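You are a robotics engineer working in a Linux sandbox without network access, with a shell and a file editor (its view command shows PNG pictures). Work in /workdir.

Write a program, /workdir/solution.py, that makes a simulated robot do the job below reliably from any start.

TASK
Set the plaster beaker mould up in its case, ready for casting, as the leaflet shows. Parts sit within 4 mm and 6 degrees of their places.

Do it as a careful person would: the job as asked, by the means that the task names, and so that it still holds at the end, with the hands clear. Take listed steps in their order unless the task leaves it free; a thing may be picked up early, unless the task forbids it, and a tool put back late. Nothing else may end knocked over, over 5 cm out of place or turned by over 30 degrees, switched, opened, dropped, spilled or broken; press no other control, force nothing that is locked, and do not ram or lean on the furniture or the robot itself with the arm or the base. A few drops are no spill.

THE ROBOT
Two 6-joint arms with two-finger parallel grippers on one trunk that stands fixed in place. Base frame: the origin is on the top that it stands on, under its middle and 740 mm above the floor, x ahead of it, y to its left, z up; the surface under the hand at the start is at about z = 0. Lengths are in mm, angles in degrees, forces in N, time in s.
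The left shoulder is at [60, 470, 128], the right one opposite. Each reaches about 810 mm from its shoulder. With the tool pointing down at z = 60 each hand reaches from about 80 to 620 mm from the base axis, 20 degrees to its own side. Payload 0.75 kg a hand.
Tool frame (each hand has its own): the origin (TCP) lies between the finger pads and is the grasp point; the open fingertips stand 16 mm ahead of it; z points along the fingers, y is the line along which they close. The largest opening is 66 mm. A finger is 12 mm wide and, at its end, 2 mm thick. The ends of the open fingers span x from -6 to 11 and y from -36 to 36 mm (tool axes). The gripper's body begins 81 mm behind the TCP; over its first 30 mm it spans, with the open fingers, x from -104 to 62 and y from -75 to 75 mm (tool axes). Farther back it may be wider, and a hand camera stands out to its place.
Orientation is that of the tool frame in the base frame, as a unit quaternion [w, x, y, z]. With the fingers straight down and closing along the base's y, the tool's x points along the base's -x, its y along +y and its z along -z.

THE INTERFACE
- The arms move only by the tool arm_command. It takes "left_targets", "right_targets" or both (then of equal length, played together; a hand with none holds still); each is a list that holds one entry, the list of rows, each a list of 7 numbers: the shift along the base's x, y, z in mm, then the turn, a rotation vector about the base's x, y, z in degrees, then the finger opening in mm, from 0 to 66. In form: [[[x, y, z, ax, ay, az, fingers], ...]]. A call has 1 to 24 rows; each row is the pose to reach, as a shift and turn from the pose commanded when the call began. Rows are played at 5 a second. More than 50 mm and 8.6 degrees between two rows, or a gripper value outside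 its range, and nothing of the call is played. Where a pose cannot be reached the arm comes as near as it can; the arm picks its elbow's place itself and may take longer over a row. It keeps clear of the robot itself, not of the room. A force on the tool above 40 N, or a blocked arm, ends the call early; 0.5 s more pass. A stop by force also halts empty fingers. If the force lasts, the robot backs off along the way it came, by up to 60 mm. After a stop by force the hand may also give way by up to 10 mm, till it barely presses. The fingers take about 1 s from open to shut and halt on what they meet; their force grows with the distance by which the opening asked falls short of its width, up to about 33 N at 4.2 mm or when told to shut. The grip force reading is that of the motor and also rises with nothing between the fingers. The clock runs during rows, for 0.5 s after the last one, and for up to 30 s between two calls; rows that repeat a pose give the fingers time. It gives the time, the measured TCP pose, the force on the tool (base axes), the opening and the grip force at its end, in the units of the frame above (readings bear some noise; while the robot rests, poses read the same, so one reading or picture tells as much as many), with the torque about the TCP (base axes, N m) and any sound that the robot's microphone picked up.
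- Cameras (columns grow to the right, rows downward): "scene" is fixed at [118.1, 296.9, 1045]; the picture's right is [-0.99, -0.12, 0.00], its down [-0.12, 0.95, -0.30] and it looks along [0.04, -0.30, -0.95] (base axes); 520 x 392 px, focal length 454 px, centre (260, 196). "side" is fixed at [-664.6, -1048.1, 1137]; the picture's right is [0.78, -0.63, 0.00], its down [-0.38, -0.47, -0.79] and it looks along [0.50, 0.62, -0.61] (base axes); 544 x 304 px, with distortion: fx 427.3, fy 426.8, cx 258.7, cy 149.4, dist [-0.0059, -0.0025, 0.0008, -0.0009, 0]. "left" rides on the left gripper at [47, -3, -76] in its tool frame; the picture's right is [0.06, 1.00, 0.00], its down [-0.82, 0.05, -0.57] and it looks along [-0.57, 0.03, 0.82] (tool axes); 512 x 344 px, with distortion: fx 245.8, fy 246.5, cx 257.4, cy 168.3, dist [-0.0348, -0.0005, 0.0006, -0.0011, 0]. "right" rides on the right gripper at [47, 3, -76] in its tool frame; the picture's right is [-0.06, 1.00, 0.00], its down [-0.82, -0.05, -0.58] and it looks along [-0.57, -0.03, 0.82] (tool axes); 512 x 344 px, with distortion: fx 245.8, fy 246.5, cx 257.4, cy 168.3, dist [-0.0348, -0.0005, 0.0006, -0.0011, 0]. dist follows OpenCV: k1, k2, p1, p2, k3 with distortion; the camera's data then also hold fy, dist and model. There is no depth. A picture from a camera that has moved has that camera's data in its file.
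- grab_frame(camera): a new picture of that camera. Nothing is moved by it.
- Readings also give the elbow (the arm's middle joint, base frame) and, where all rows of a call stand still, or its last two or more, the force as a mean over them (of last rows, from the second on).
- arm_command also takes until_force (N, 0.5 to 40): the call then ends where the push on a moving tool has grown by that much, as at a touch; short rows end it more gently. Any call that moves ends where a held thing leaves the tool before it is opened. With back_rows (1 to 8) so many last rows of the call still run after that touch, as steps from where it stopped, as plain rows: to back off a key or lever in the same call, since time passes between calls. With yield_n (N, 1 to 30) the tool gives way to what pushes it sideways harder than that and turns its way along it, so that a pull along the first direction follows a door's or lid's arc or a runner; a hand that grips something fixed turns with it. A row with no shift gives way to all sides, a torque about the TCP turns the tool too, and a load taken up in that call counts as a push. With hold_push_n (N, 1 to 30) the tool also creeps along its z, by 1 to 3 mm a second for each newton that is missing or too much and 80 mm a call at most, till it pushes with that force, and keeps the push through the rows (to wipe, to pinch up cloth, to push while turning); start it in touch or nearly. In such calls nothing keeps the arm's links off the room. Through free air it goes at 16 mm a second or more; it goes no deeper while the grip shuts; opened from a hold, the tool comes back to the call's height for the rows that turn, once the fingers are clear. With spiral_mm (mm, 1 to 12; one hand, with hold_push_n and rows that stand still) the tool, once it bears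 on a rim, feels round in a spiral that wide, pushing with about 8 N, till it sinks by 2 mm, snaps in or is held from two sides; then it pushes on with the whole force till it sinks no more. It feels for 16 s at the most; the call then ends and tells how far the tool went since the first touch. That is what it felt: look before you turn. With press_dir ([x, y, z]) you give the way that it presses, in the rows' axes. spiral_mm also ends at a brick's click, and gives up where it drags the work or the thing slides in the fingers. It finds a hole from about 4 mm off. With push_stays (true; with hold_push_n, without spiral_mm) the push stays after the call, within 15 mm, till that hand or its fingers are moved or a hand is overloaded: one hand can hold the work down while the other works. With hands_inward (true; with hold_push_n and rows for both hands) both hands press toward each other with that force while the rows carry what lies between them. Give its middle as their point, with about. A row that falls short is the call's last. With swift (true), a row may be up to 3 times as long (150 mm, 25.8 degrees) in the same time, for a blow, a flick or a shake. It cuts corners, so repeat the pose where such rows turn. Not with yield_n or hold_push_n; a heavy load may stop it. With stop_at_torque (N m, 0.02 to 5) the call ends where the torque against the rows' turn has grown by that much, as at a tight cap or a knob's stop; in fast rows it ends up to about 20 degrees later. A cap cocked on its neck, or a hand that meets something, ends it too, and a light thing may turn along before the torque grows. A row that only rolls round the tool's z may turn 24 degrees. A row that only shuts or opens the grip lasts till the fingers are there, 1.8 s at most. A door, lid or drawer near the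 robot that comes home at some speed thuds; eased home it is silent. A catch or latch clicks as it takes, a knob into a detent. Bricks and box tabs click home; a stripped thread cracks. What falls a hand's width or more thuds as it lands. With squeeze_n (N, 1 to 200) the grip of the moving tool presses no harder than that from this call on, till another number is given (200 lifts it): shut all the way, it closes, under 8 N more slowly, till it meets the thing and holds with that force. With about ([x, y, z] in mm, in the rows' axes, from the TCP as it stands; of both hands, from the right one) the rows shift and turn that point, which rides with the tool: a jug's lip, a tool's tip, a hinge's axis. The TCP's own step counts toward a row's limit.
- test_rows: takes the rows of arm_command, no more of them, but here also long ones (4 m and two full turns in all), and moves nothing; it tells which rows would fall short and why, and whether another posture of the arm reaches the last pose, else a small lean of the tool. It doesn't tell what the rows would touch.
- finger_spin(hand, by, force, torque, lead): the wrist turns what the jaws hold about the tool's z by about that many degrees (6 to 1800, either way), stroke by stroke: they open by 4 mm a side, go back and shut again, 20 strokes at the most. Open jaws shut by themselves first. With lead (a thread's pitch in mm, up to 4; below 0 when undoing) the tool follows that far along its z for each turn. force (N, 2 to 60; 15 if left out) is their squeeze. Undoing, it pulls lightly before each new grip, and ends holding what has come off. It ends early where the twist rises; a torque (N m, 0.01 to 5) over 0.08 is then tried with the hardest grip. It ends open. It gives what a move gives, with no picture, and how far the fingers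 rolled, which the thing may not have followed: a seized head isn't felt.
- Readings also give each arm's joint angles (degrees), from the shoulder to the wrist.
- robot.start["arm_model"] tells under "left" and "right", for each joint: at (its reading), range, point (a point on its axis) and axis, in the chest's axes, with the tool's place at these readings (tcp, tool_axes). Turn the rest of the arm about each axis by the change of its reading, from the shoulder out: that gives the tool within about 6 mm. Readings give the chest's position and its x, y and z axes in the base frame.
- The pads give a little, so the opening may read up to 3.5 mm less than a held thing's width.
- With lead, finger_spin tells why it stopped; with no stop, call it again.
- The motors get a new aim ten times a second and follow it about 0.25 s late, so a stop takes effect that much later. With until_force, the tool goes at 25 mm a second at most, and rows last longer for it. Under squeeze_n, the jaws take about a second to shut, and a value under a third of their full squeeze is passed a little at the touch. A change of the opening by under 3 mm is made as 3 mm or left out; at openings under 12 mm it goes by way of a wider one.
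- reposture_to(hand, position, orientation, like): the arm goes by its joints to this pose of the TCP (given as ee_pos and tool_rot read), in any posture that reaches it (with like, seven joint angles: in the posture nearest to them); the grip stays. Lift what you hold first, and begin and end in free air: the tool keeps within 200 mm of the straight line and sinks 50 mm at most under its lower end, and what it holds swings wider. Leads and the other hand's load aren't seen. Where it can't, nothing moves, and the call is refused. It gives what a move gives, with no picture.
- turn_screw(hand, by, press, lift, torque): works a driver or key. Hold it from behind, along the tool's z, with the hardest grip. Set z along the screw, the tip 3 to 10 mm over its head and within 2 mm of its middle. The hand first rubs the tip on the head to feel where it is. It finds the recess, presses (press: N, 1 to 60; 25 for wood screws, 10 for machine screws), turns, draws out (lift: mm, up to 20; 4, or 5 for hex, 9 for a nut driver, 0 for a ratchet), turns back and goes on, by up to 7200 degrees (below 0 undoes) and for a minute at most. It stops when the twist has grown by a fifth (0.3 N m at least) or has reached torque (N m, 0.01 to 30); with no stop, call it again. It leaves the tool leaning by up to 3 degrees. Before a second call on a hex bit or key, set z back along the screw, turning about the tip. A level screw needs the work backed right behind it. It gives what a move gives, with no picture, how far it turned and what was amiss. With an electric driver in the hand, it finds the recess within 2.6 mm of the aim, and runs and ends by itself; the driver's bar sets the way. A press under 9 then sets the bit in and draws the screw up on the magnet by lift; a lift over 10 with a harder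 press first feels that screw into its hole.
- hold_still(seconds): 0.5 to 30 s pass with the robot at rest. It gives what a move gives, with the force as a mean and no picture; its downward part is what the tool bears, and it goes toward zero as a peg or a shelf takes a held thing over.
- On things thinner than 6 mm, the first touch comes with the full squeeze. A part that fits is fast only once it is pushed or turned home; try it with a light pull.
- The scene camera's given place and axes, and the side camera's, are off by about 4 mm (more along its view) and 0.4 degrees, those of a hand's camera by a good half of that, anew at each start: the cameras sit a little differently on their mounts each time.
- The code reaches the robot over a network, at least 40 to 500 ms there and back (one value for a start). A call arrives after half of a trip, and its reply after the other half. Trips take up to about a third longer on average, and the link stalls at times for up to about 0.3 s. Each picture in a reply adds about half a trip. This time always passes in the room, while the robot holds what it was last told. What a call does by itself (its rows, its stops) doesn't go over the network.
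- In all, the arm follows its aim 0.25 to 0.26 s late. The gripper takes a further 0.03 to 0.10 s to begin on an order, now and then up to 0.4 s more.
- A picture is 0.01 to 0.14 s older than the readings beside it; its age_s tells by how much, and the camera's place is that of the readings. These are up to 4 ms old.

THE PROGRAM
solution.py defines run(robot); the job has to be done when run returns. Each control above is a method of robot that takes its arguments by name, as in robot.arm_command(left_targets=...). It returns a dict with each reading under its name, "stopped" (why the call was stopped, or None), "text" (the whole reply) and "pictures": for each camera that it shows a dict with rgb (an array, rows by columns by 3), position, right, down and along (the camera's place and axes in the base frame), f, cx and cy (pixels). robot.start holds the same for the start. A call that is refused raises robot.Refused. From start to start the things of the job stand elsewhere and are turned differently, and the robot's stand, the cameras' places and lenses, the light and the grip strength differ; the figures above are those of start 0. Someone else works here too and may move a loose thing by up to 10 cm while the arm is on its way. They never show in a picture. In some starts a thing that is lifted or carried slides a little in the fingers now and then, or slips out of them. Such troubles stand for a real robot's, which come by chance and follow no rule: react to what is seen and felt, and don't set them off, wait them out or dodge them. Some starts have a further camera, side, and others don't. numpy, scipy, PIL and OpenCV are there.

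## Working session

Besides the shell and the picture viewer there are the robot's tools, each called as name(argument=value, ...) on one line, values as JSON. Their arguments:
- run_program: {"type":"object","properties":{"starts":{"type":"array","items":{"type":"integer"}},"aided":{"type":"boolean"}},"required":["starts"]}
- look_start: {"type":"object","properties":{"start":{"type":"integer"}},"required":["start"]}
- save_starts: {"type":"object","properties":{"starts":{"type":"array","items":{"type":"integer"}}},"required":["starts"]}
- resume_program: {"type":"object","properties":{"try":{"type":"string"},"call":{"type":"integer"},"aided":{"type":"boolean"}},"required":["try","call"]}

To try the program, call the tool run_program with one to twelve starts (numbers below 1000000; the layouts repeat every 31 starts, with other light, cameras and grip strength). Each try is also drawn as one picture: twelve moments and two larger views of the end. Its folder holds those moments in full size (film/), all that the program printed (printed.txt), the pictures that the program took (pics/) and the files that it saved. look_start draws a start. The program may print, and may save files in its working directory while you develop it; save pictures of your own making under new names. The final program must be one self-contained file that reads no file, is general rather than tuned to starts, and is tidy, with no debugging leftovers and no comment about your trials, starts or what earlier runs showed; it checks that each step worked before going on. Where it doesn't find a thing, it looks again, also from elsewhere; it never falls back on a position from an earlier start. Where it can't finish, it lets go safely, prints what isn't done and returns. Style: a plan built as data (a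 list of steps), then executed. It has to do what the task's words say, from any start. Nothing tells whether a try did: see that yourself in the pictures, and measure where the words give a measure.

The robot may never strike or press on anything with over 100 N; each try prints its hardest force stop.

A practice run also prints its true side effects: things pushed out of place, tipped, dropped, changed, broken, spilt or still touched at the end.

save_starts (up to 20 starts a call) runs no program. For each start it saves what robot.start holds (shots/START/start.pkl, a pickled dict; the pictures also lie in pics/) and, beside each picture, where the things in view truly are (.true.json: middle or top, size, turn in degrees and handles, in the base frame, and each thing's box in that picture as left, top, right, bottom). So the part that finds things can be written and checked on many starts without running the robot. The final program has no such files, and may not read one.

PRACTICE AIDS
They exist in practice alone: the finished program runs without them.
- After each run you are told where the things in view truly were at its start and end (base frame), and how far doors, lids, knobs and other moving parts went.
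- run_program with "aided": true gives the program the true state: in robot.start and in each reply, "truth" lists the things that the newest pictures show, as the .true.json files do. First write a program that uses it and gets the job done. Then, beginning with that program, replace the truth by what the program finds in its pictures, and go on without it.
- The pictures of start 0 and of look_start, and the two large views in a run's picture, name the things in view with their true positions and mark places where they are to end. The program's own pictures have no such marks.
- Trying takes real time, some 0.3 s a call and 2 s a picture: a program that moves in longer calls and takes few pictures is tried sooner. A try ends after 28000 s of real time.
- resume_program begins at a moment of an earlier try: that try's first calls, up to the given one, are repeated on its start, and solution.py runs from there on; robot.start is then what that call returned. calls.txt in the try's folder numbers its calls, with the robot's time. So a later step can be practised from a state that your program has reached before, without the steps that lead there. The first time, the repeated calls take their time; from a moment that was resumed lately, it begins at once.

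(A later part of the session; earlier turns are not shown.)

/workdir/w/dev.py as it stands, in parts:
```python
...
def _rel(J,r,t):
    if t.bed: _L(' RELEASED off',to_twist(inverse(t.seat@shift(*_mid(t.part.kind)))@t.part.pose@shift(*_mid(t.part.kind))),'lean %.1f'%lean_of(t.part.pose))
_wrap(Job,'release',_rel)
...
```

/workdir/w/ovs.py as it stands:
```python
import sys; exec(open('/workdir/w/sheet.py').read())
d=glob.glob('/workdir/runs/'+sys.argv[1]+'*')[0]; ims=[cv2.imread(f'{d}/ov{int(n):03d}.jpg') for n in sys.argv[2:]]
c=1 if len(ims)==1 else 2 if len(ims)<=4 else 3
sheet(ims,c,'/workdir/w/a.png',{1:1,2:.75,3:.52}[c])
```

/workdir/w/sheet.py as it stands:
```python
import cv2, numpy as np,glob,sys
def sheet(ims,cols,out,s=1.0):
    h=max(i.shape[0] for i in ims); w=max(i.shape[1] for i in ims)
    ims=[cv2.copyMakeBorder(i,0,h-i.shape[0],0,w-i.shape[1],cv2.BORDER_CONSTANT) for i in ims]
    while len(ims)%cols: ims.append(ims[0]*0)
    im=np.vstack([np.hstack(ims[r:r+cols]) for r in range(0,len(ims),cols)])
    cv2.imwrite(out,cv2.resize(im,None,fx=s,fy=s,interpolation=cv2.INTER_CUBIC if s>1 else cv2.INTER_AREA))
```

View /workdir/w/a.png

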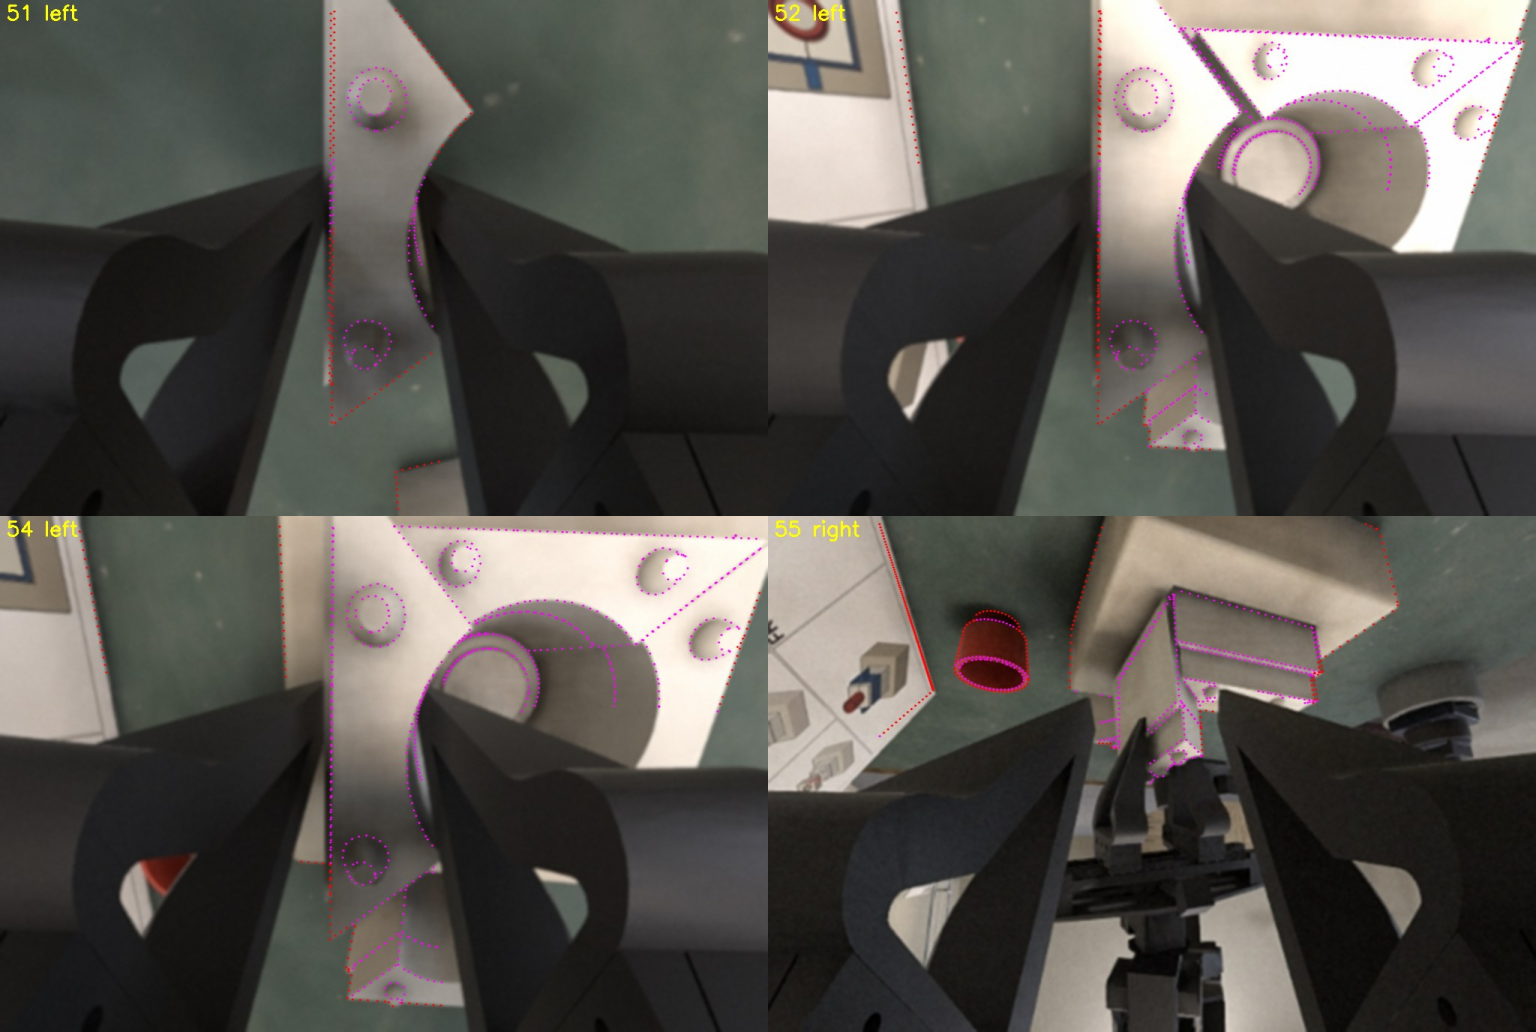

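```bash
cd /workdir && for s in 6 12 13 14 16 17 18 19; do echo == $s; grep -E "transfer|watcher|RELEASED|STALL" runs/013_start$s/log.txt | awk '{ $1=$1; print }' | sed -E 's/^[0-9]+ [0-9]+ //; s/transfer [0-9.]+s/\nT/; s/watcher [0-9.]+s/W/; s/RELEASED off/R/; s/STALL [a-z]+ [a-z]+ .*/S/; s/ piece| half|filling //; s/\.[0-9]\]/]/' | tr '\n' ' ' | sed 's/ T /\nT /g' | cut -c1-170; echo; done; python w/ovs.py 013_start12 62 64 128 129
```

```text
== 6

T right foot 4 at [137.9 -37.1 13] tilt 0 to case W [ 375.9 13.9 156] R [-0.5 0.3 0.6 0.0 0.4 0] lean 0.4 
T left side 7 at [ 373.7 307.0 45] tilt 24 to case W [ 165.4 -202.4 185] S 
T right side 7 at [ 110.1 0.5 45] tilt 8 to case W [ 333.0 18.9 186] R [-0.6 1.0 0.9 -0.5 0.1 0] lean 0.5 
T left side 5 at [ 377.2 162.4 45] tilt 0 to [ 83.8 26.2] 
T right side 5 at [ 107.4 1.7 45] tilt 0 to case W None R [ 0.1 0.4 1.1 -0.6 0.1 0] lean 0.6 
T left side 6 at [ 354.1 48.9 45] tilt 0 to [ 83.8 26.2] 
T right side 6 at [ 110.1 1.1 45] tilt 0 to case W None R [-0.1 -0.1 -0.1 -0.3 -0.1 0] lean 0.4 
T left side 8 at [ 242.1 138.9 45] tilt 24 to case W [ 412.5 -129.2 221] R [-0.1 0.5 0.3 -0.8 0.2 0] lean 0.8 
T right collar 10 at [ 53.6 -254.9 12] tilt 0 to case W None 
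T right collar 9 at [ 92.8 -140.3 12] tilt 0 to case W [ 349.6 17.1 243] R [-0.1 0.1 0.4 -0.1 -0.2 0] lean 0.2 
T right collar 10 at [ 130.4 -304.6 12] tilt 0 to case W [ 364.5 21.3 239] R [ 0.3 -0.0 0.8 0.2 0.2 0] lean 0.2 
T right band 2 at [ 300.5 -364.8 16] tilt 0 to case W [ 339.2 26.3 268] R [-0.5 0.2 0.4 0.5 0.0 0] lean 0.5 
T right cup 3 at [ 458.7 -320.5 25] tilt 8 to case W [ 302.9 55.2 333] R [-0.2 0.2 -0.3 -0.1 0.1 -0] lean 0.1 

== 12

T left foot 4 at [ 198.9 176.8 13] tilt 16 to case W [ 436.6 -171.2 158] R [-0.7 0.2 0.5 0.5 0.2 0] lean 0.5 
T left side 6 at [ 529.0 193.2 45] tilt 16 to case W [ 196.6 -165.6 184] S S 
T right side 6 at [ 108.6 2.2 45] tilt 0 to case W None S R [ 0.2 0.9 1.5 0.1 0.2 -0] lean 0.2 
T right side 8 at [ 379.7 80.6 45] tilt 24 to case W None S S S S S S S 
T right side 8 at [108.7 -0.9 45] tilt 0 to case W [ 375.8 47.7 247] R [ 0.6 0.7 0.8 -0.4 0.5 0] lean 0.6 
T left side 5 at [ 374.9 178.4 45] tilt 0 to [ 83.8 26.2] 
T right side 5 at [ 108.3 1.5 45] tilt 0 to case W None R [-0.5 -0.6 -0.1 0.3 -0.2 0] lean 0.4 
T right side 7 at [ 504.8 1.0 45] tilt 32 to [ 83.8 -26.2] 
T right side 7 at [ 116.0 9.3 45] tilt 0 to case W [ 340.7 134.8 246] S S S S S S S 
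T right side 7 at [ 108.2 0.2 45] tilt 0 to case W None S S S S S S S 
T right side 7 at [ 108.3 0.5 45] tilt 0 to case W [ 340.9 134.5 245] R [-0.5 -0.0 0.6 0.1 1.0 -0] lean 1.0 
T right collar 9 at [ 30.3 -212.8 12] tilt 0 to case W None R [-0.2 -0.7 0.9 -0.3 -0.1 -0] lean 0.3 
T right collar 10 at [ 155.0 -182.8 12] tilt 0 to case W [ 219.3 9.0 303] 
T right collar 10 at [ 139.5 5.4 12] tilt 0 to case W None R [ 0.0 -0.5 0.5 -0.2 -0.3 0] lean 0.4 
T right band 2 at [ 384.8 -340.3 16] tilt 0 to case W [ 373.5 64.8 269] R [ 1.0 -0.5 0.2 -0.3 -0.2 0] lean 0.4 
T right cup 3 at [ 491.8 -168.4 25] tilt 0 to case W [ 301.1 63.2 272] R [ 0.4 -0.3 -0.7 0.1 -0.3 -0] lean 0.3 

== 13

T right foot 4 at [476.2 -21.1 13] tilt 16 to case W None R [-0.6 -0.3 0.3 -0.3 0.2 -0] lean 0.4 
T right side 7 at [ 462.8 -137.7 45] tilt 0 to case W [116.9 -47.7 246] S S R [-0.5 0.9 1.2 0.1 -0.0 -0] lean 0.1 
T right side 8 at [131.0 -57.6 45] tilt 0 to case W [341.3 -11.5 250] R [ 0.0 -0.9 0.4 -0.3 -0.3 0] lean 0.4 
T left side 6 at [ 225.4 162.3 45] tilt 0 to [ 83.8 26.2] 
T right side 6 at [ 108.3 1.6 45] tilt 0 to case W None R [-0.5 -0.9 -0.1 -0.0 -0.3 0] lean 0.3 
T left side 5 at [ 501.9 84.9 45] tilt 16 to [ 83.8 26.2] 
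T right side 5 at [ 108.6 1.5 45] tilt 0 to case W None R [ 0.5 0.4 0.1 -0.5 -0.1 0] lean 0.6 
T right collar 9 at [ 42.4 -199.2 12] tilt 0 to case W [ 315.2 7.4 243] R [-0.4 -0.4 0.4 -0.2 -0.3 -0] lean 0.4 
T right collar 10 at [ 223.0 -473.8 12] tilt 8 to case W [ 327.5 8.4 242] R [-0.5 -0.5 0.1 -0.2 0.5 0] lean 0.5 
T right band 2 at [ 324.7 -348.3 16] tilt 0 to case W [ 339.6 4.1 271] R [-0.2 -0.3 1.6 -1.1 -0.9 -0] lean 1.5 
T right cup 3 at [ 464.6 -382.6 25] tilt 0 to case W [ 338.8 4.6 273] R [ 0.2 0.1 -0.3 0.0 -0.1 -0] lean 0.1 

== 14

T left foot 4 at [ 329.9 187.2 13] tilt 0 to case W [ 397.3 -135.4 218] S R [ 0.4 0.6 0.3 0.0 0.2 0] lean 0.2 
T left side 6 at [ 448.4 283.7 45] tilt 0 to case W [ 355.5 -133.6 247] R [ 0.6 0.6 0.9 -0.3 -0.1 0] lean 0.3 
T right side 5 at [456.6 -13.7 45] tilt 16 to case W [ 320.2 102.2 248] R [ 0.7 0.3 0.6 -0.6 0.1 0] lean 0.7 
T left side 7 at [ 278.4 370.0 45] tilt 8 to case W [ 417.3 -118.2 185] R [-0.2 -0.3 0.2 -0.5 0.1 0] lean 0.5 
T left side 8 at [ 209.9 150.1 45] tilt 0 to case W [164.0 -93.9 243] R [ 0.5 -0.0 -0.1 -0.4 -0.3 -0] lean 0.5 
T right collar 9 at [ 214.6 -169.7 12] tilt 8 to case W [ 136.6 97.7 305] R [-1.0 -1.2 0.4 -0.5 0.4 0] lean 0.6 
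T right collar 10 at [ 23.9 -286.8 12] tilt 0 to case W [162.2 -19.3 244] 
T right collar 10 at [ 6.9 -201.9 12] tilt 0 to case W [164.7 -17.9 242] 
T right collar 10 at [104.1 -0.1 12] tilt 0 to case W None R [ 0.7 -0.5 0.4 -0.0 -0.5 0] lean 0.5 
T right band 2 at [ 333.1 -236.5 16] tilt 0 to case W [ 316.9 117.6 273] R [ 0.8 -0.0 0.7 -0.2 -0.0 0] lean 0.2 
T left cup 3 at [ 473.4 148.1 25] tilt 8 to case W [ 238.2 -178.8 334] R [ 0.3 1.0 -0.0 0.0 0.2 0] lean 0.2 

== 16

T left foot 4 at [ 391.2 187.8 13] tilt 16 to case W [ 220.3 -226.2 159] R [ 0.6 0.3 0.5 -0.1 0.8 0] lean 0.8 
T right side 5 at [ 400.0 -230.1 45] tilt 0 to case W None R [-0.8 0.4 0.7 -0.4 -0.3 -0] lean 0.5 
T right side 8 at [ 140.5 76.3 45] tilt 0 to case W None R [ 0.8 0.4 0.1 -0.5 0.0 0] lean 0.5 
T left side 7 at [ 291.2 239.5 45] tilt 24 to case W [ 365.9 -218.0 186] R [-0.0 0.1 0.5 -0.2 -0.0 0] lean 0.2 
T left side 6 at [ 249.3 331.5 45] tilt 8 to case W [ 142.6 -165.5 247] S S S S S R [-0.6 0.3 0.2 -0.1 0.2 -0] lean 0.2 
T right collar 9 at [ 97.0 -311.6 12] tilt 8 to case W [ 114.9 27.1 302] R [-0.1 0.6 0.2 -0.5 0.3 -0] lean 0.6 
T right collar 10 at [ 123.1 -216.1 12] tilt 0 to case W [136.5 -11.7 306] R [ 0.7 -0.6 0.2 -0.6 -0.5 0] lean 0.8 
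T right band 2 at [ 262.3 -382.5 16] tilt 0 to case W [115.1 -8.1 329] R [ 0.1 -0.4 2.0 -0.5 -0.1 -0] lean 0.5 
T left cup 3 at [ 423.3 61.2 25] tilt 24 to case W [ 291.1 -226.8 271] S S R [-0.1 0.7 -0.2 0.1 -0.2 -0] lean 0.2 

== 17

T left foot 4 at [ 134.2 266.4 13] tilt 0 to case W [386.0 -76.1 155] 
T left foot 4 at [109.1 -1.7 13] tilt 0 to case W [386.6 -73.4 159] 
T left foot 4 at [119.3 -80.5 13] tilt 0 to case W None R [ 0.7 -0.2 0.4 0.4 0.5 -0] lean 0.6 
T left side 5 at [ 263.7 176.9 45] tilt 0 to case W [105.1 -58.9 246] 
T left side 5 at [ 109.0 2.4 45] tilt 0 to case W None R [ 0.9 0.1 0.3 -0.3 0.2 0] lean 0.4 
T left side 6 at [ 370.0 203.2 45] tilt 8 to case W [ 372.6 -156.7 246] R [ 0.5 -0.7 0.6 -0.1 -0.0 -0] lean 0.1 
T left side 8 at [ 127.6 168.3 45] tilt 0 to case W [ 411.1 -113.8 246] R [-0.5 -0.6 0.9 -0.0 -0.2 -0] lean 0.2 
T left side 7 at [ 396.1 334.3 45] tilt 0 to case W [ 144.3 67.3 184] R [-0.3 -0.5 -0.1 -0.4 -0.8 -0] lean 0.9 
T right collar 9 at [ 337.4 -175.1 12] tilt 8 to case W [ 297.8 159.3 241] R [-0.8 -0.7 0.3 -0.3 -0.3 -0] lean 0.4 
T right collar 10 at [ 232.5 -282.1 12] tilt 16 to case W [ 276.1 164.7 243] R [ 0.7 0.2 0.9 0.3 0.6 0] lean 0.6 
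T right band 2 at [ 502.0 -279.9 16] tilt 0 to case W [ 324.5 161.2 269] R [ 1.5 -0.2 0.9 0.0 0.0 0] lean 0.0 
T left cup 3 at [ 463.4 2.8 25] tilt 16 to case W [171.6 -89.4 331] R [-0.3 0.4 0.0 0.2 0.0 0] lean 0.2 

== 18

T left foot 4 at [ 385.0 200.6 13] tilt 8 to case W [209.9 -19.8 159] R [ 0.6 0.5 0.4 0.1 0.1 0] lean 0.1 
T left side 6 at [ 447.8 327.1 45] tilt 8 to case W [ 166.1 -108.8 245] R [ 0.7 -0.1 0.5 -0.1 0.2 0] lean 0.3 
T right side 8 at [ 108.1 136.5 45] tilt 16 to case W [ 436.0 80.2 241] R [ 0.6 0.1 0.5 -0.5 0.1 0] lean 0.6 
T left side 5 at [ 317.2 311.6 45] tilt 16 to case W [ 460.3 -140.0 188] S S S S S S S 
T right side 5 at [109.4 -0.4 45] tilt 16 to case W [ 389.2 149.6 246] 
T right side 5 at [ 108.4 1.2 45] tilt 16 to case W [ 390.1 148.8 247] 
T right side 5 at [ 107.7 2.2 45] tilt 16 to case W [ 389.3 150.5 245] 
T right side 5 at [ 108.2 2.4 45] tilt 16 to case W [ 390.2 147.7 247] R [ 0.6 0.6 0.6 -0.2 -0.3 -0] lean 0.3 
T left side 7 at [ 345.1 114.2 45] tilt 0 to case W [ 346.3 -143.5 246] R [ 0.6 0.6 0.2 -0.6 -0.1 0] lean 0.6 
T right collar 9 at [ 391.1 -250.5 12] tilt 0 to case W [ 360.6 114.0 241] R [ 0.5 0.1 0.3 -0.3 -0.2 0] lean 0.3 
T right collar 10 at [ 209.8 -338.8 12] tilt 16 to case W [ 373.7 123.2 242] R [-0.9 -1.1 0.1 -0.4 0.1 -0] lean 0.4 
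T right band 2 at [ 543.1 -272.1 16] tilt 0 to case W [ 386.2 116.2 271] R [ 1.1 0.3 0.4 -0.1 -0.3 -0] lean 0.3 
T left cup 3 at [ 489.0 95.4 25] tilt 16 to case W [ 311.5 -154.7 270] R [-0.2 -0.2 -0.2 -0.1 -0.2 -0] lean 0.3 

== 19

T left foot 4 at [ 367.7 260.7 13] tilt 8 to case W [ 360.3 -225.3 218] R [-0.1 -0.2 0.4 -0.2 0.2 -0] lean 0.3 
T right side 7 at [ 96.3 108.1 45] tilt 8 to case W [ 394.1 45.8 246] R [ 0.1 0.4 0.6 -0.2 -0.0 -0] lean 0.2 
T right side 6 at [ 242.9 90.1 45] tilt 16 to case W None R [-0.2 -0.8 0.1 0.1 -0.3 -0] lean 0.3 
T left side 5 at [ 322.0 123.4 45] tilt 16 to case W [ 457.0 -160.1 187] R [-0.5 -0.4 0.3 -0.3 0.1 -0] lean 0.3 
T left side 8 at [ 230.4 332.7 45] tilt 8 to case W [ 228.5 -168.2 247] S S S R [-0.4 0.2 0.3 -0.4 0.1 0] lean 0.4 
T right collar 9 at [ 336.3 -262.8 12] tilt 0 to case W [ 331.1 66.7 242] 
T right collar 9 at [ 248.0 -276.4 12] tilt 0 to case W [ 328.8 67.1 243] R [-0.2 0.3 0.5 -0.2 -0.4 0] lean 0.5 
T right collar 10 at [ 308.6 -388.7 12] tilt 0 to case W [200.4 -62.7 244] R [ 0.4 -0.9 0.3 -1.0 -0.3 0] lean 1.0 
T right band 2 at [ 484.6 -418.9 16] tilt 0 to case W [ 386.4 56.4 269] R [-0.3 0.2 1.0 -0.1 0.0 0] lean 0.1 
T right cup 3 at [ 479.6 -141.9 25] tilt 0 to case W [ 317.2 75.2 270] R [ 0.5 -0.2 -0.2 0.1 -0.3 -0] lean 0.3 
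```

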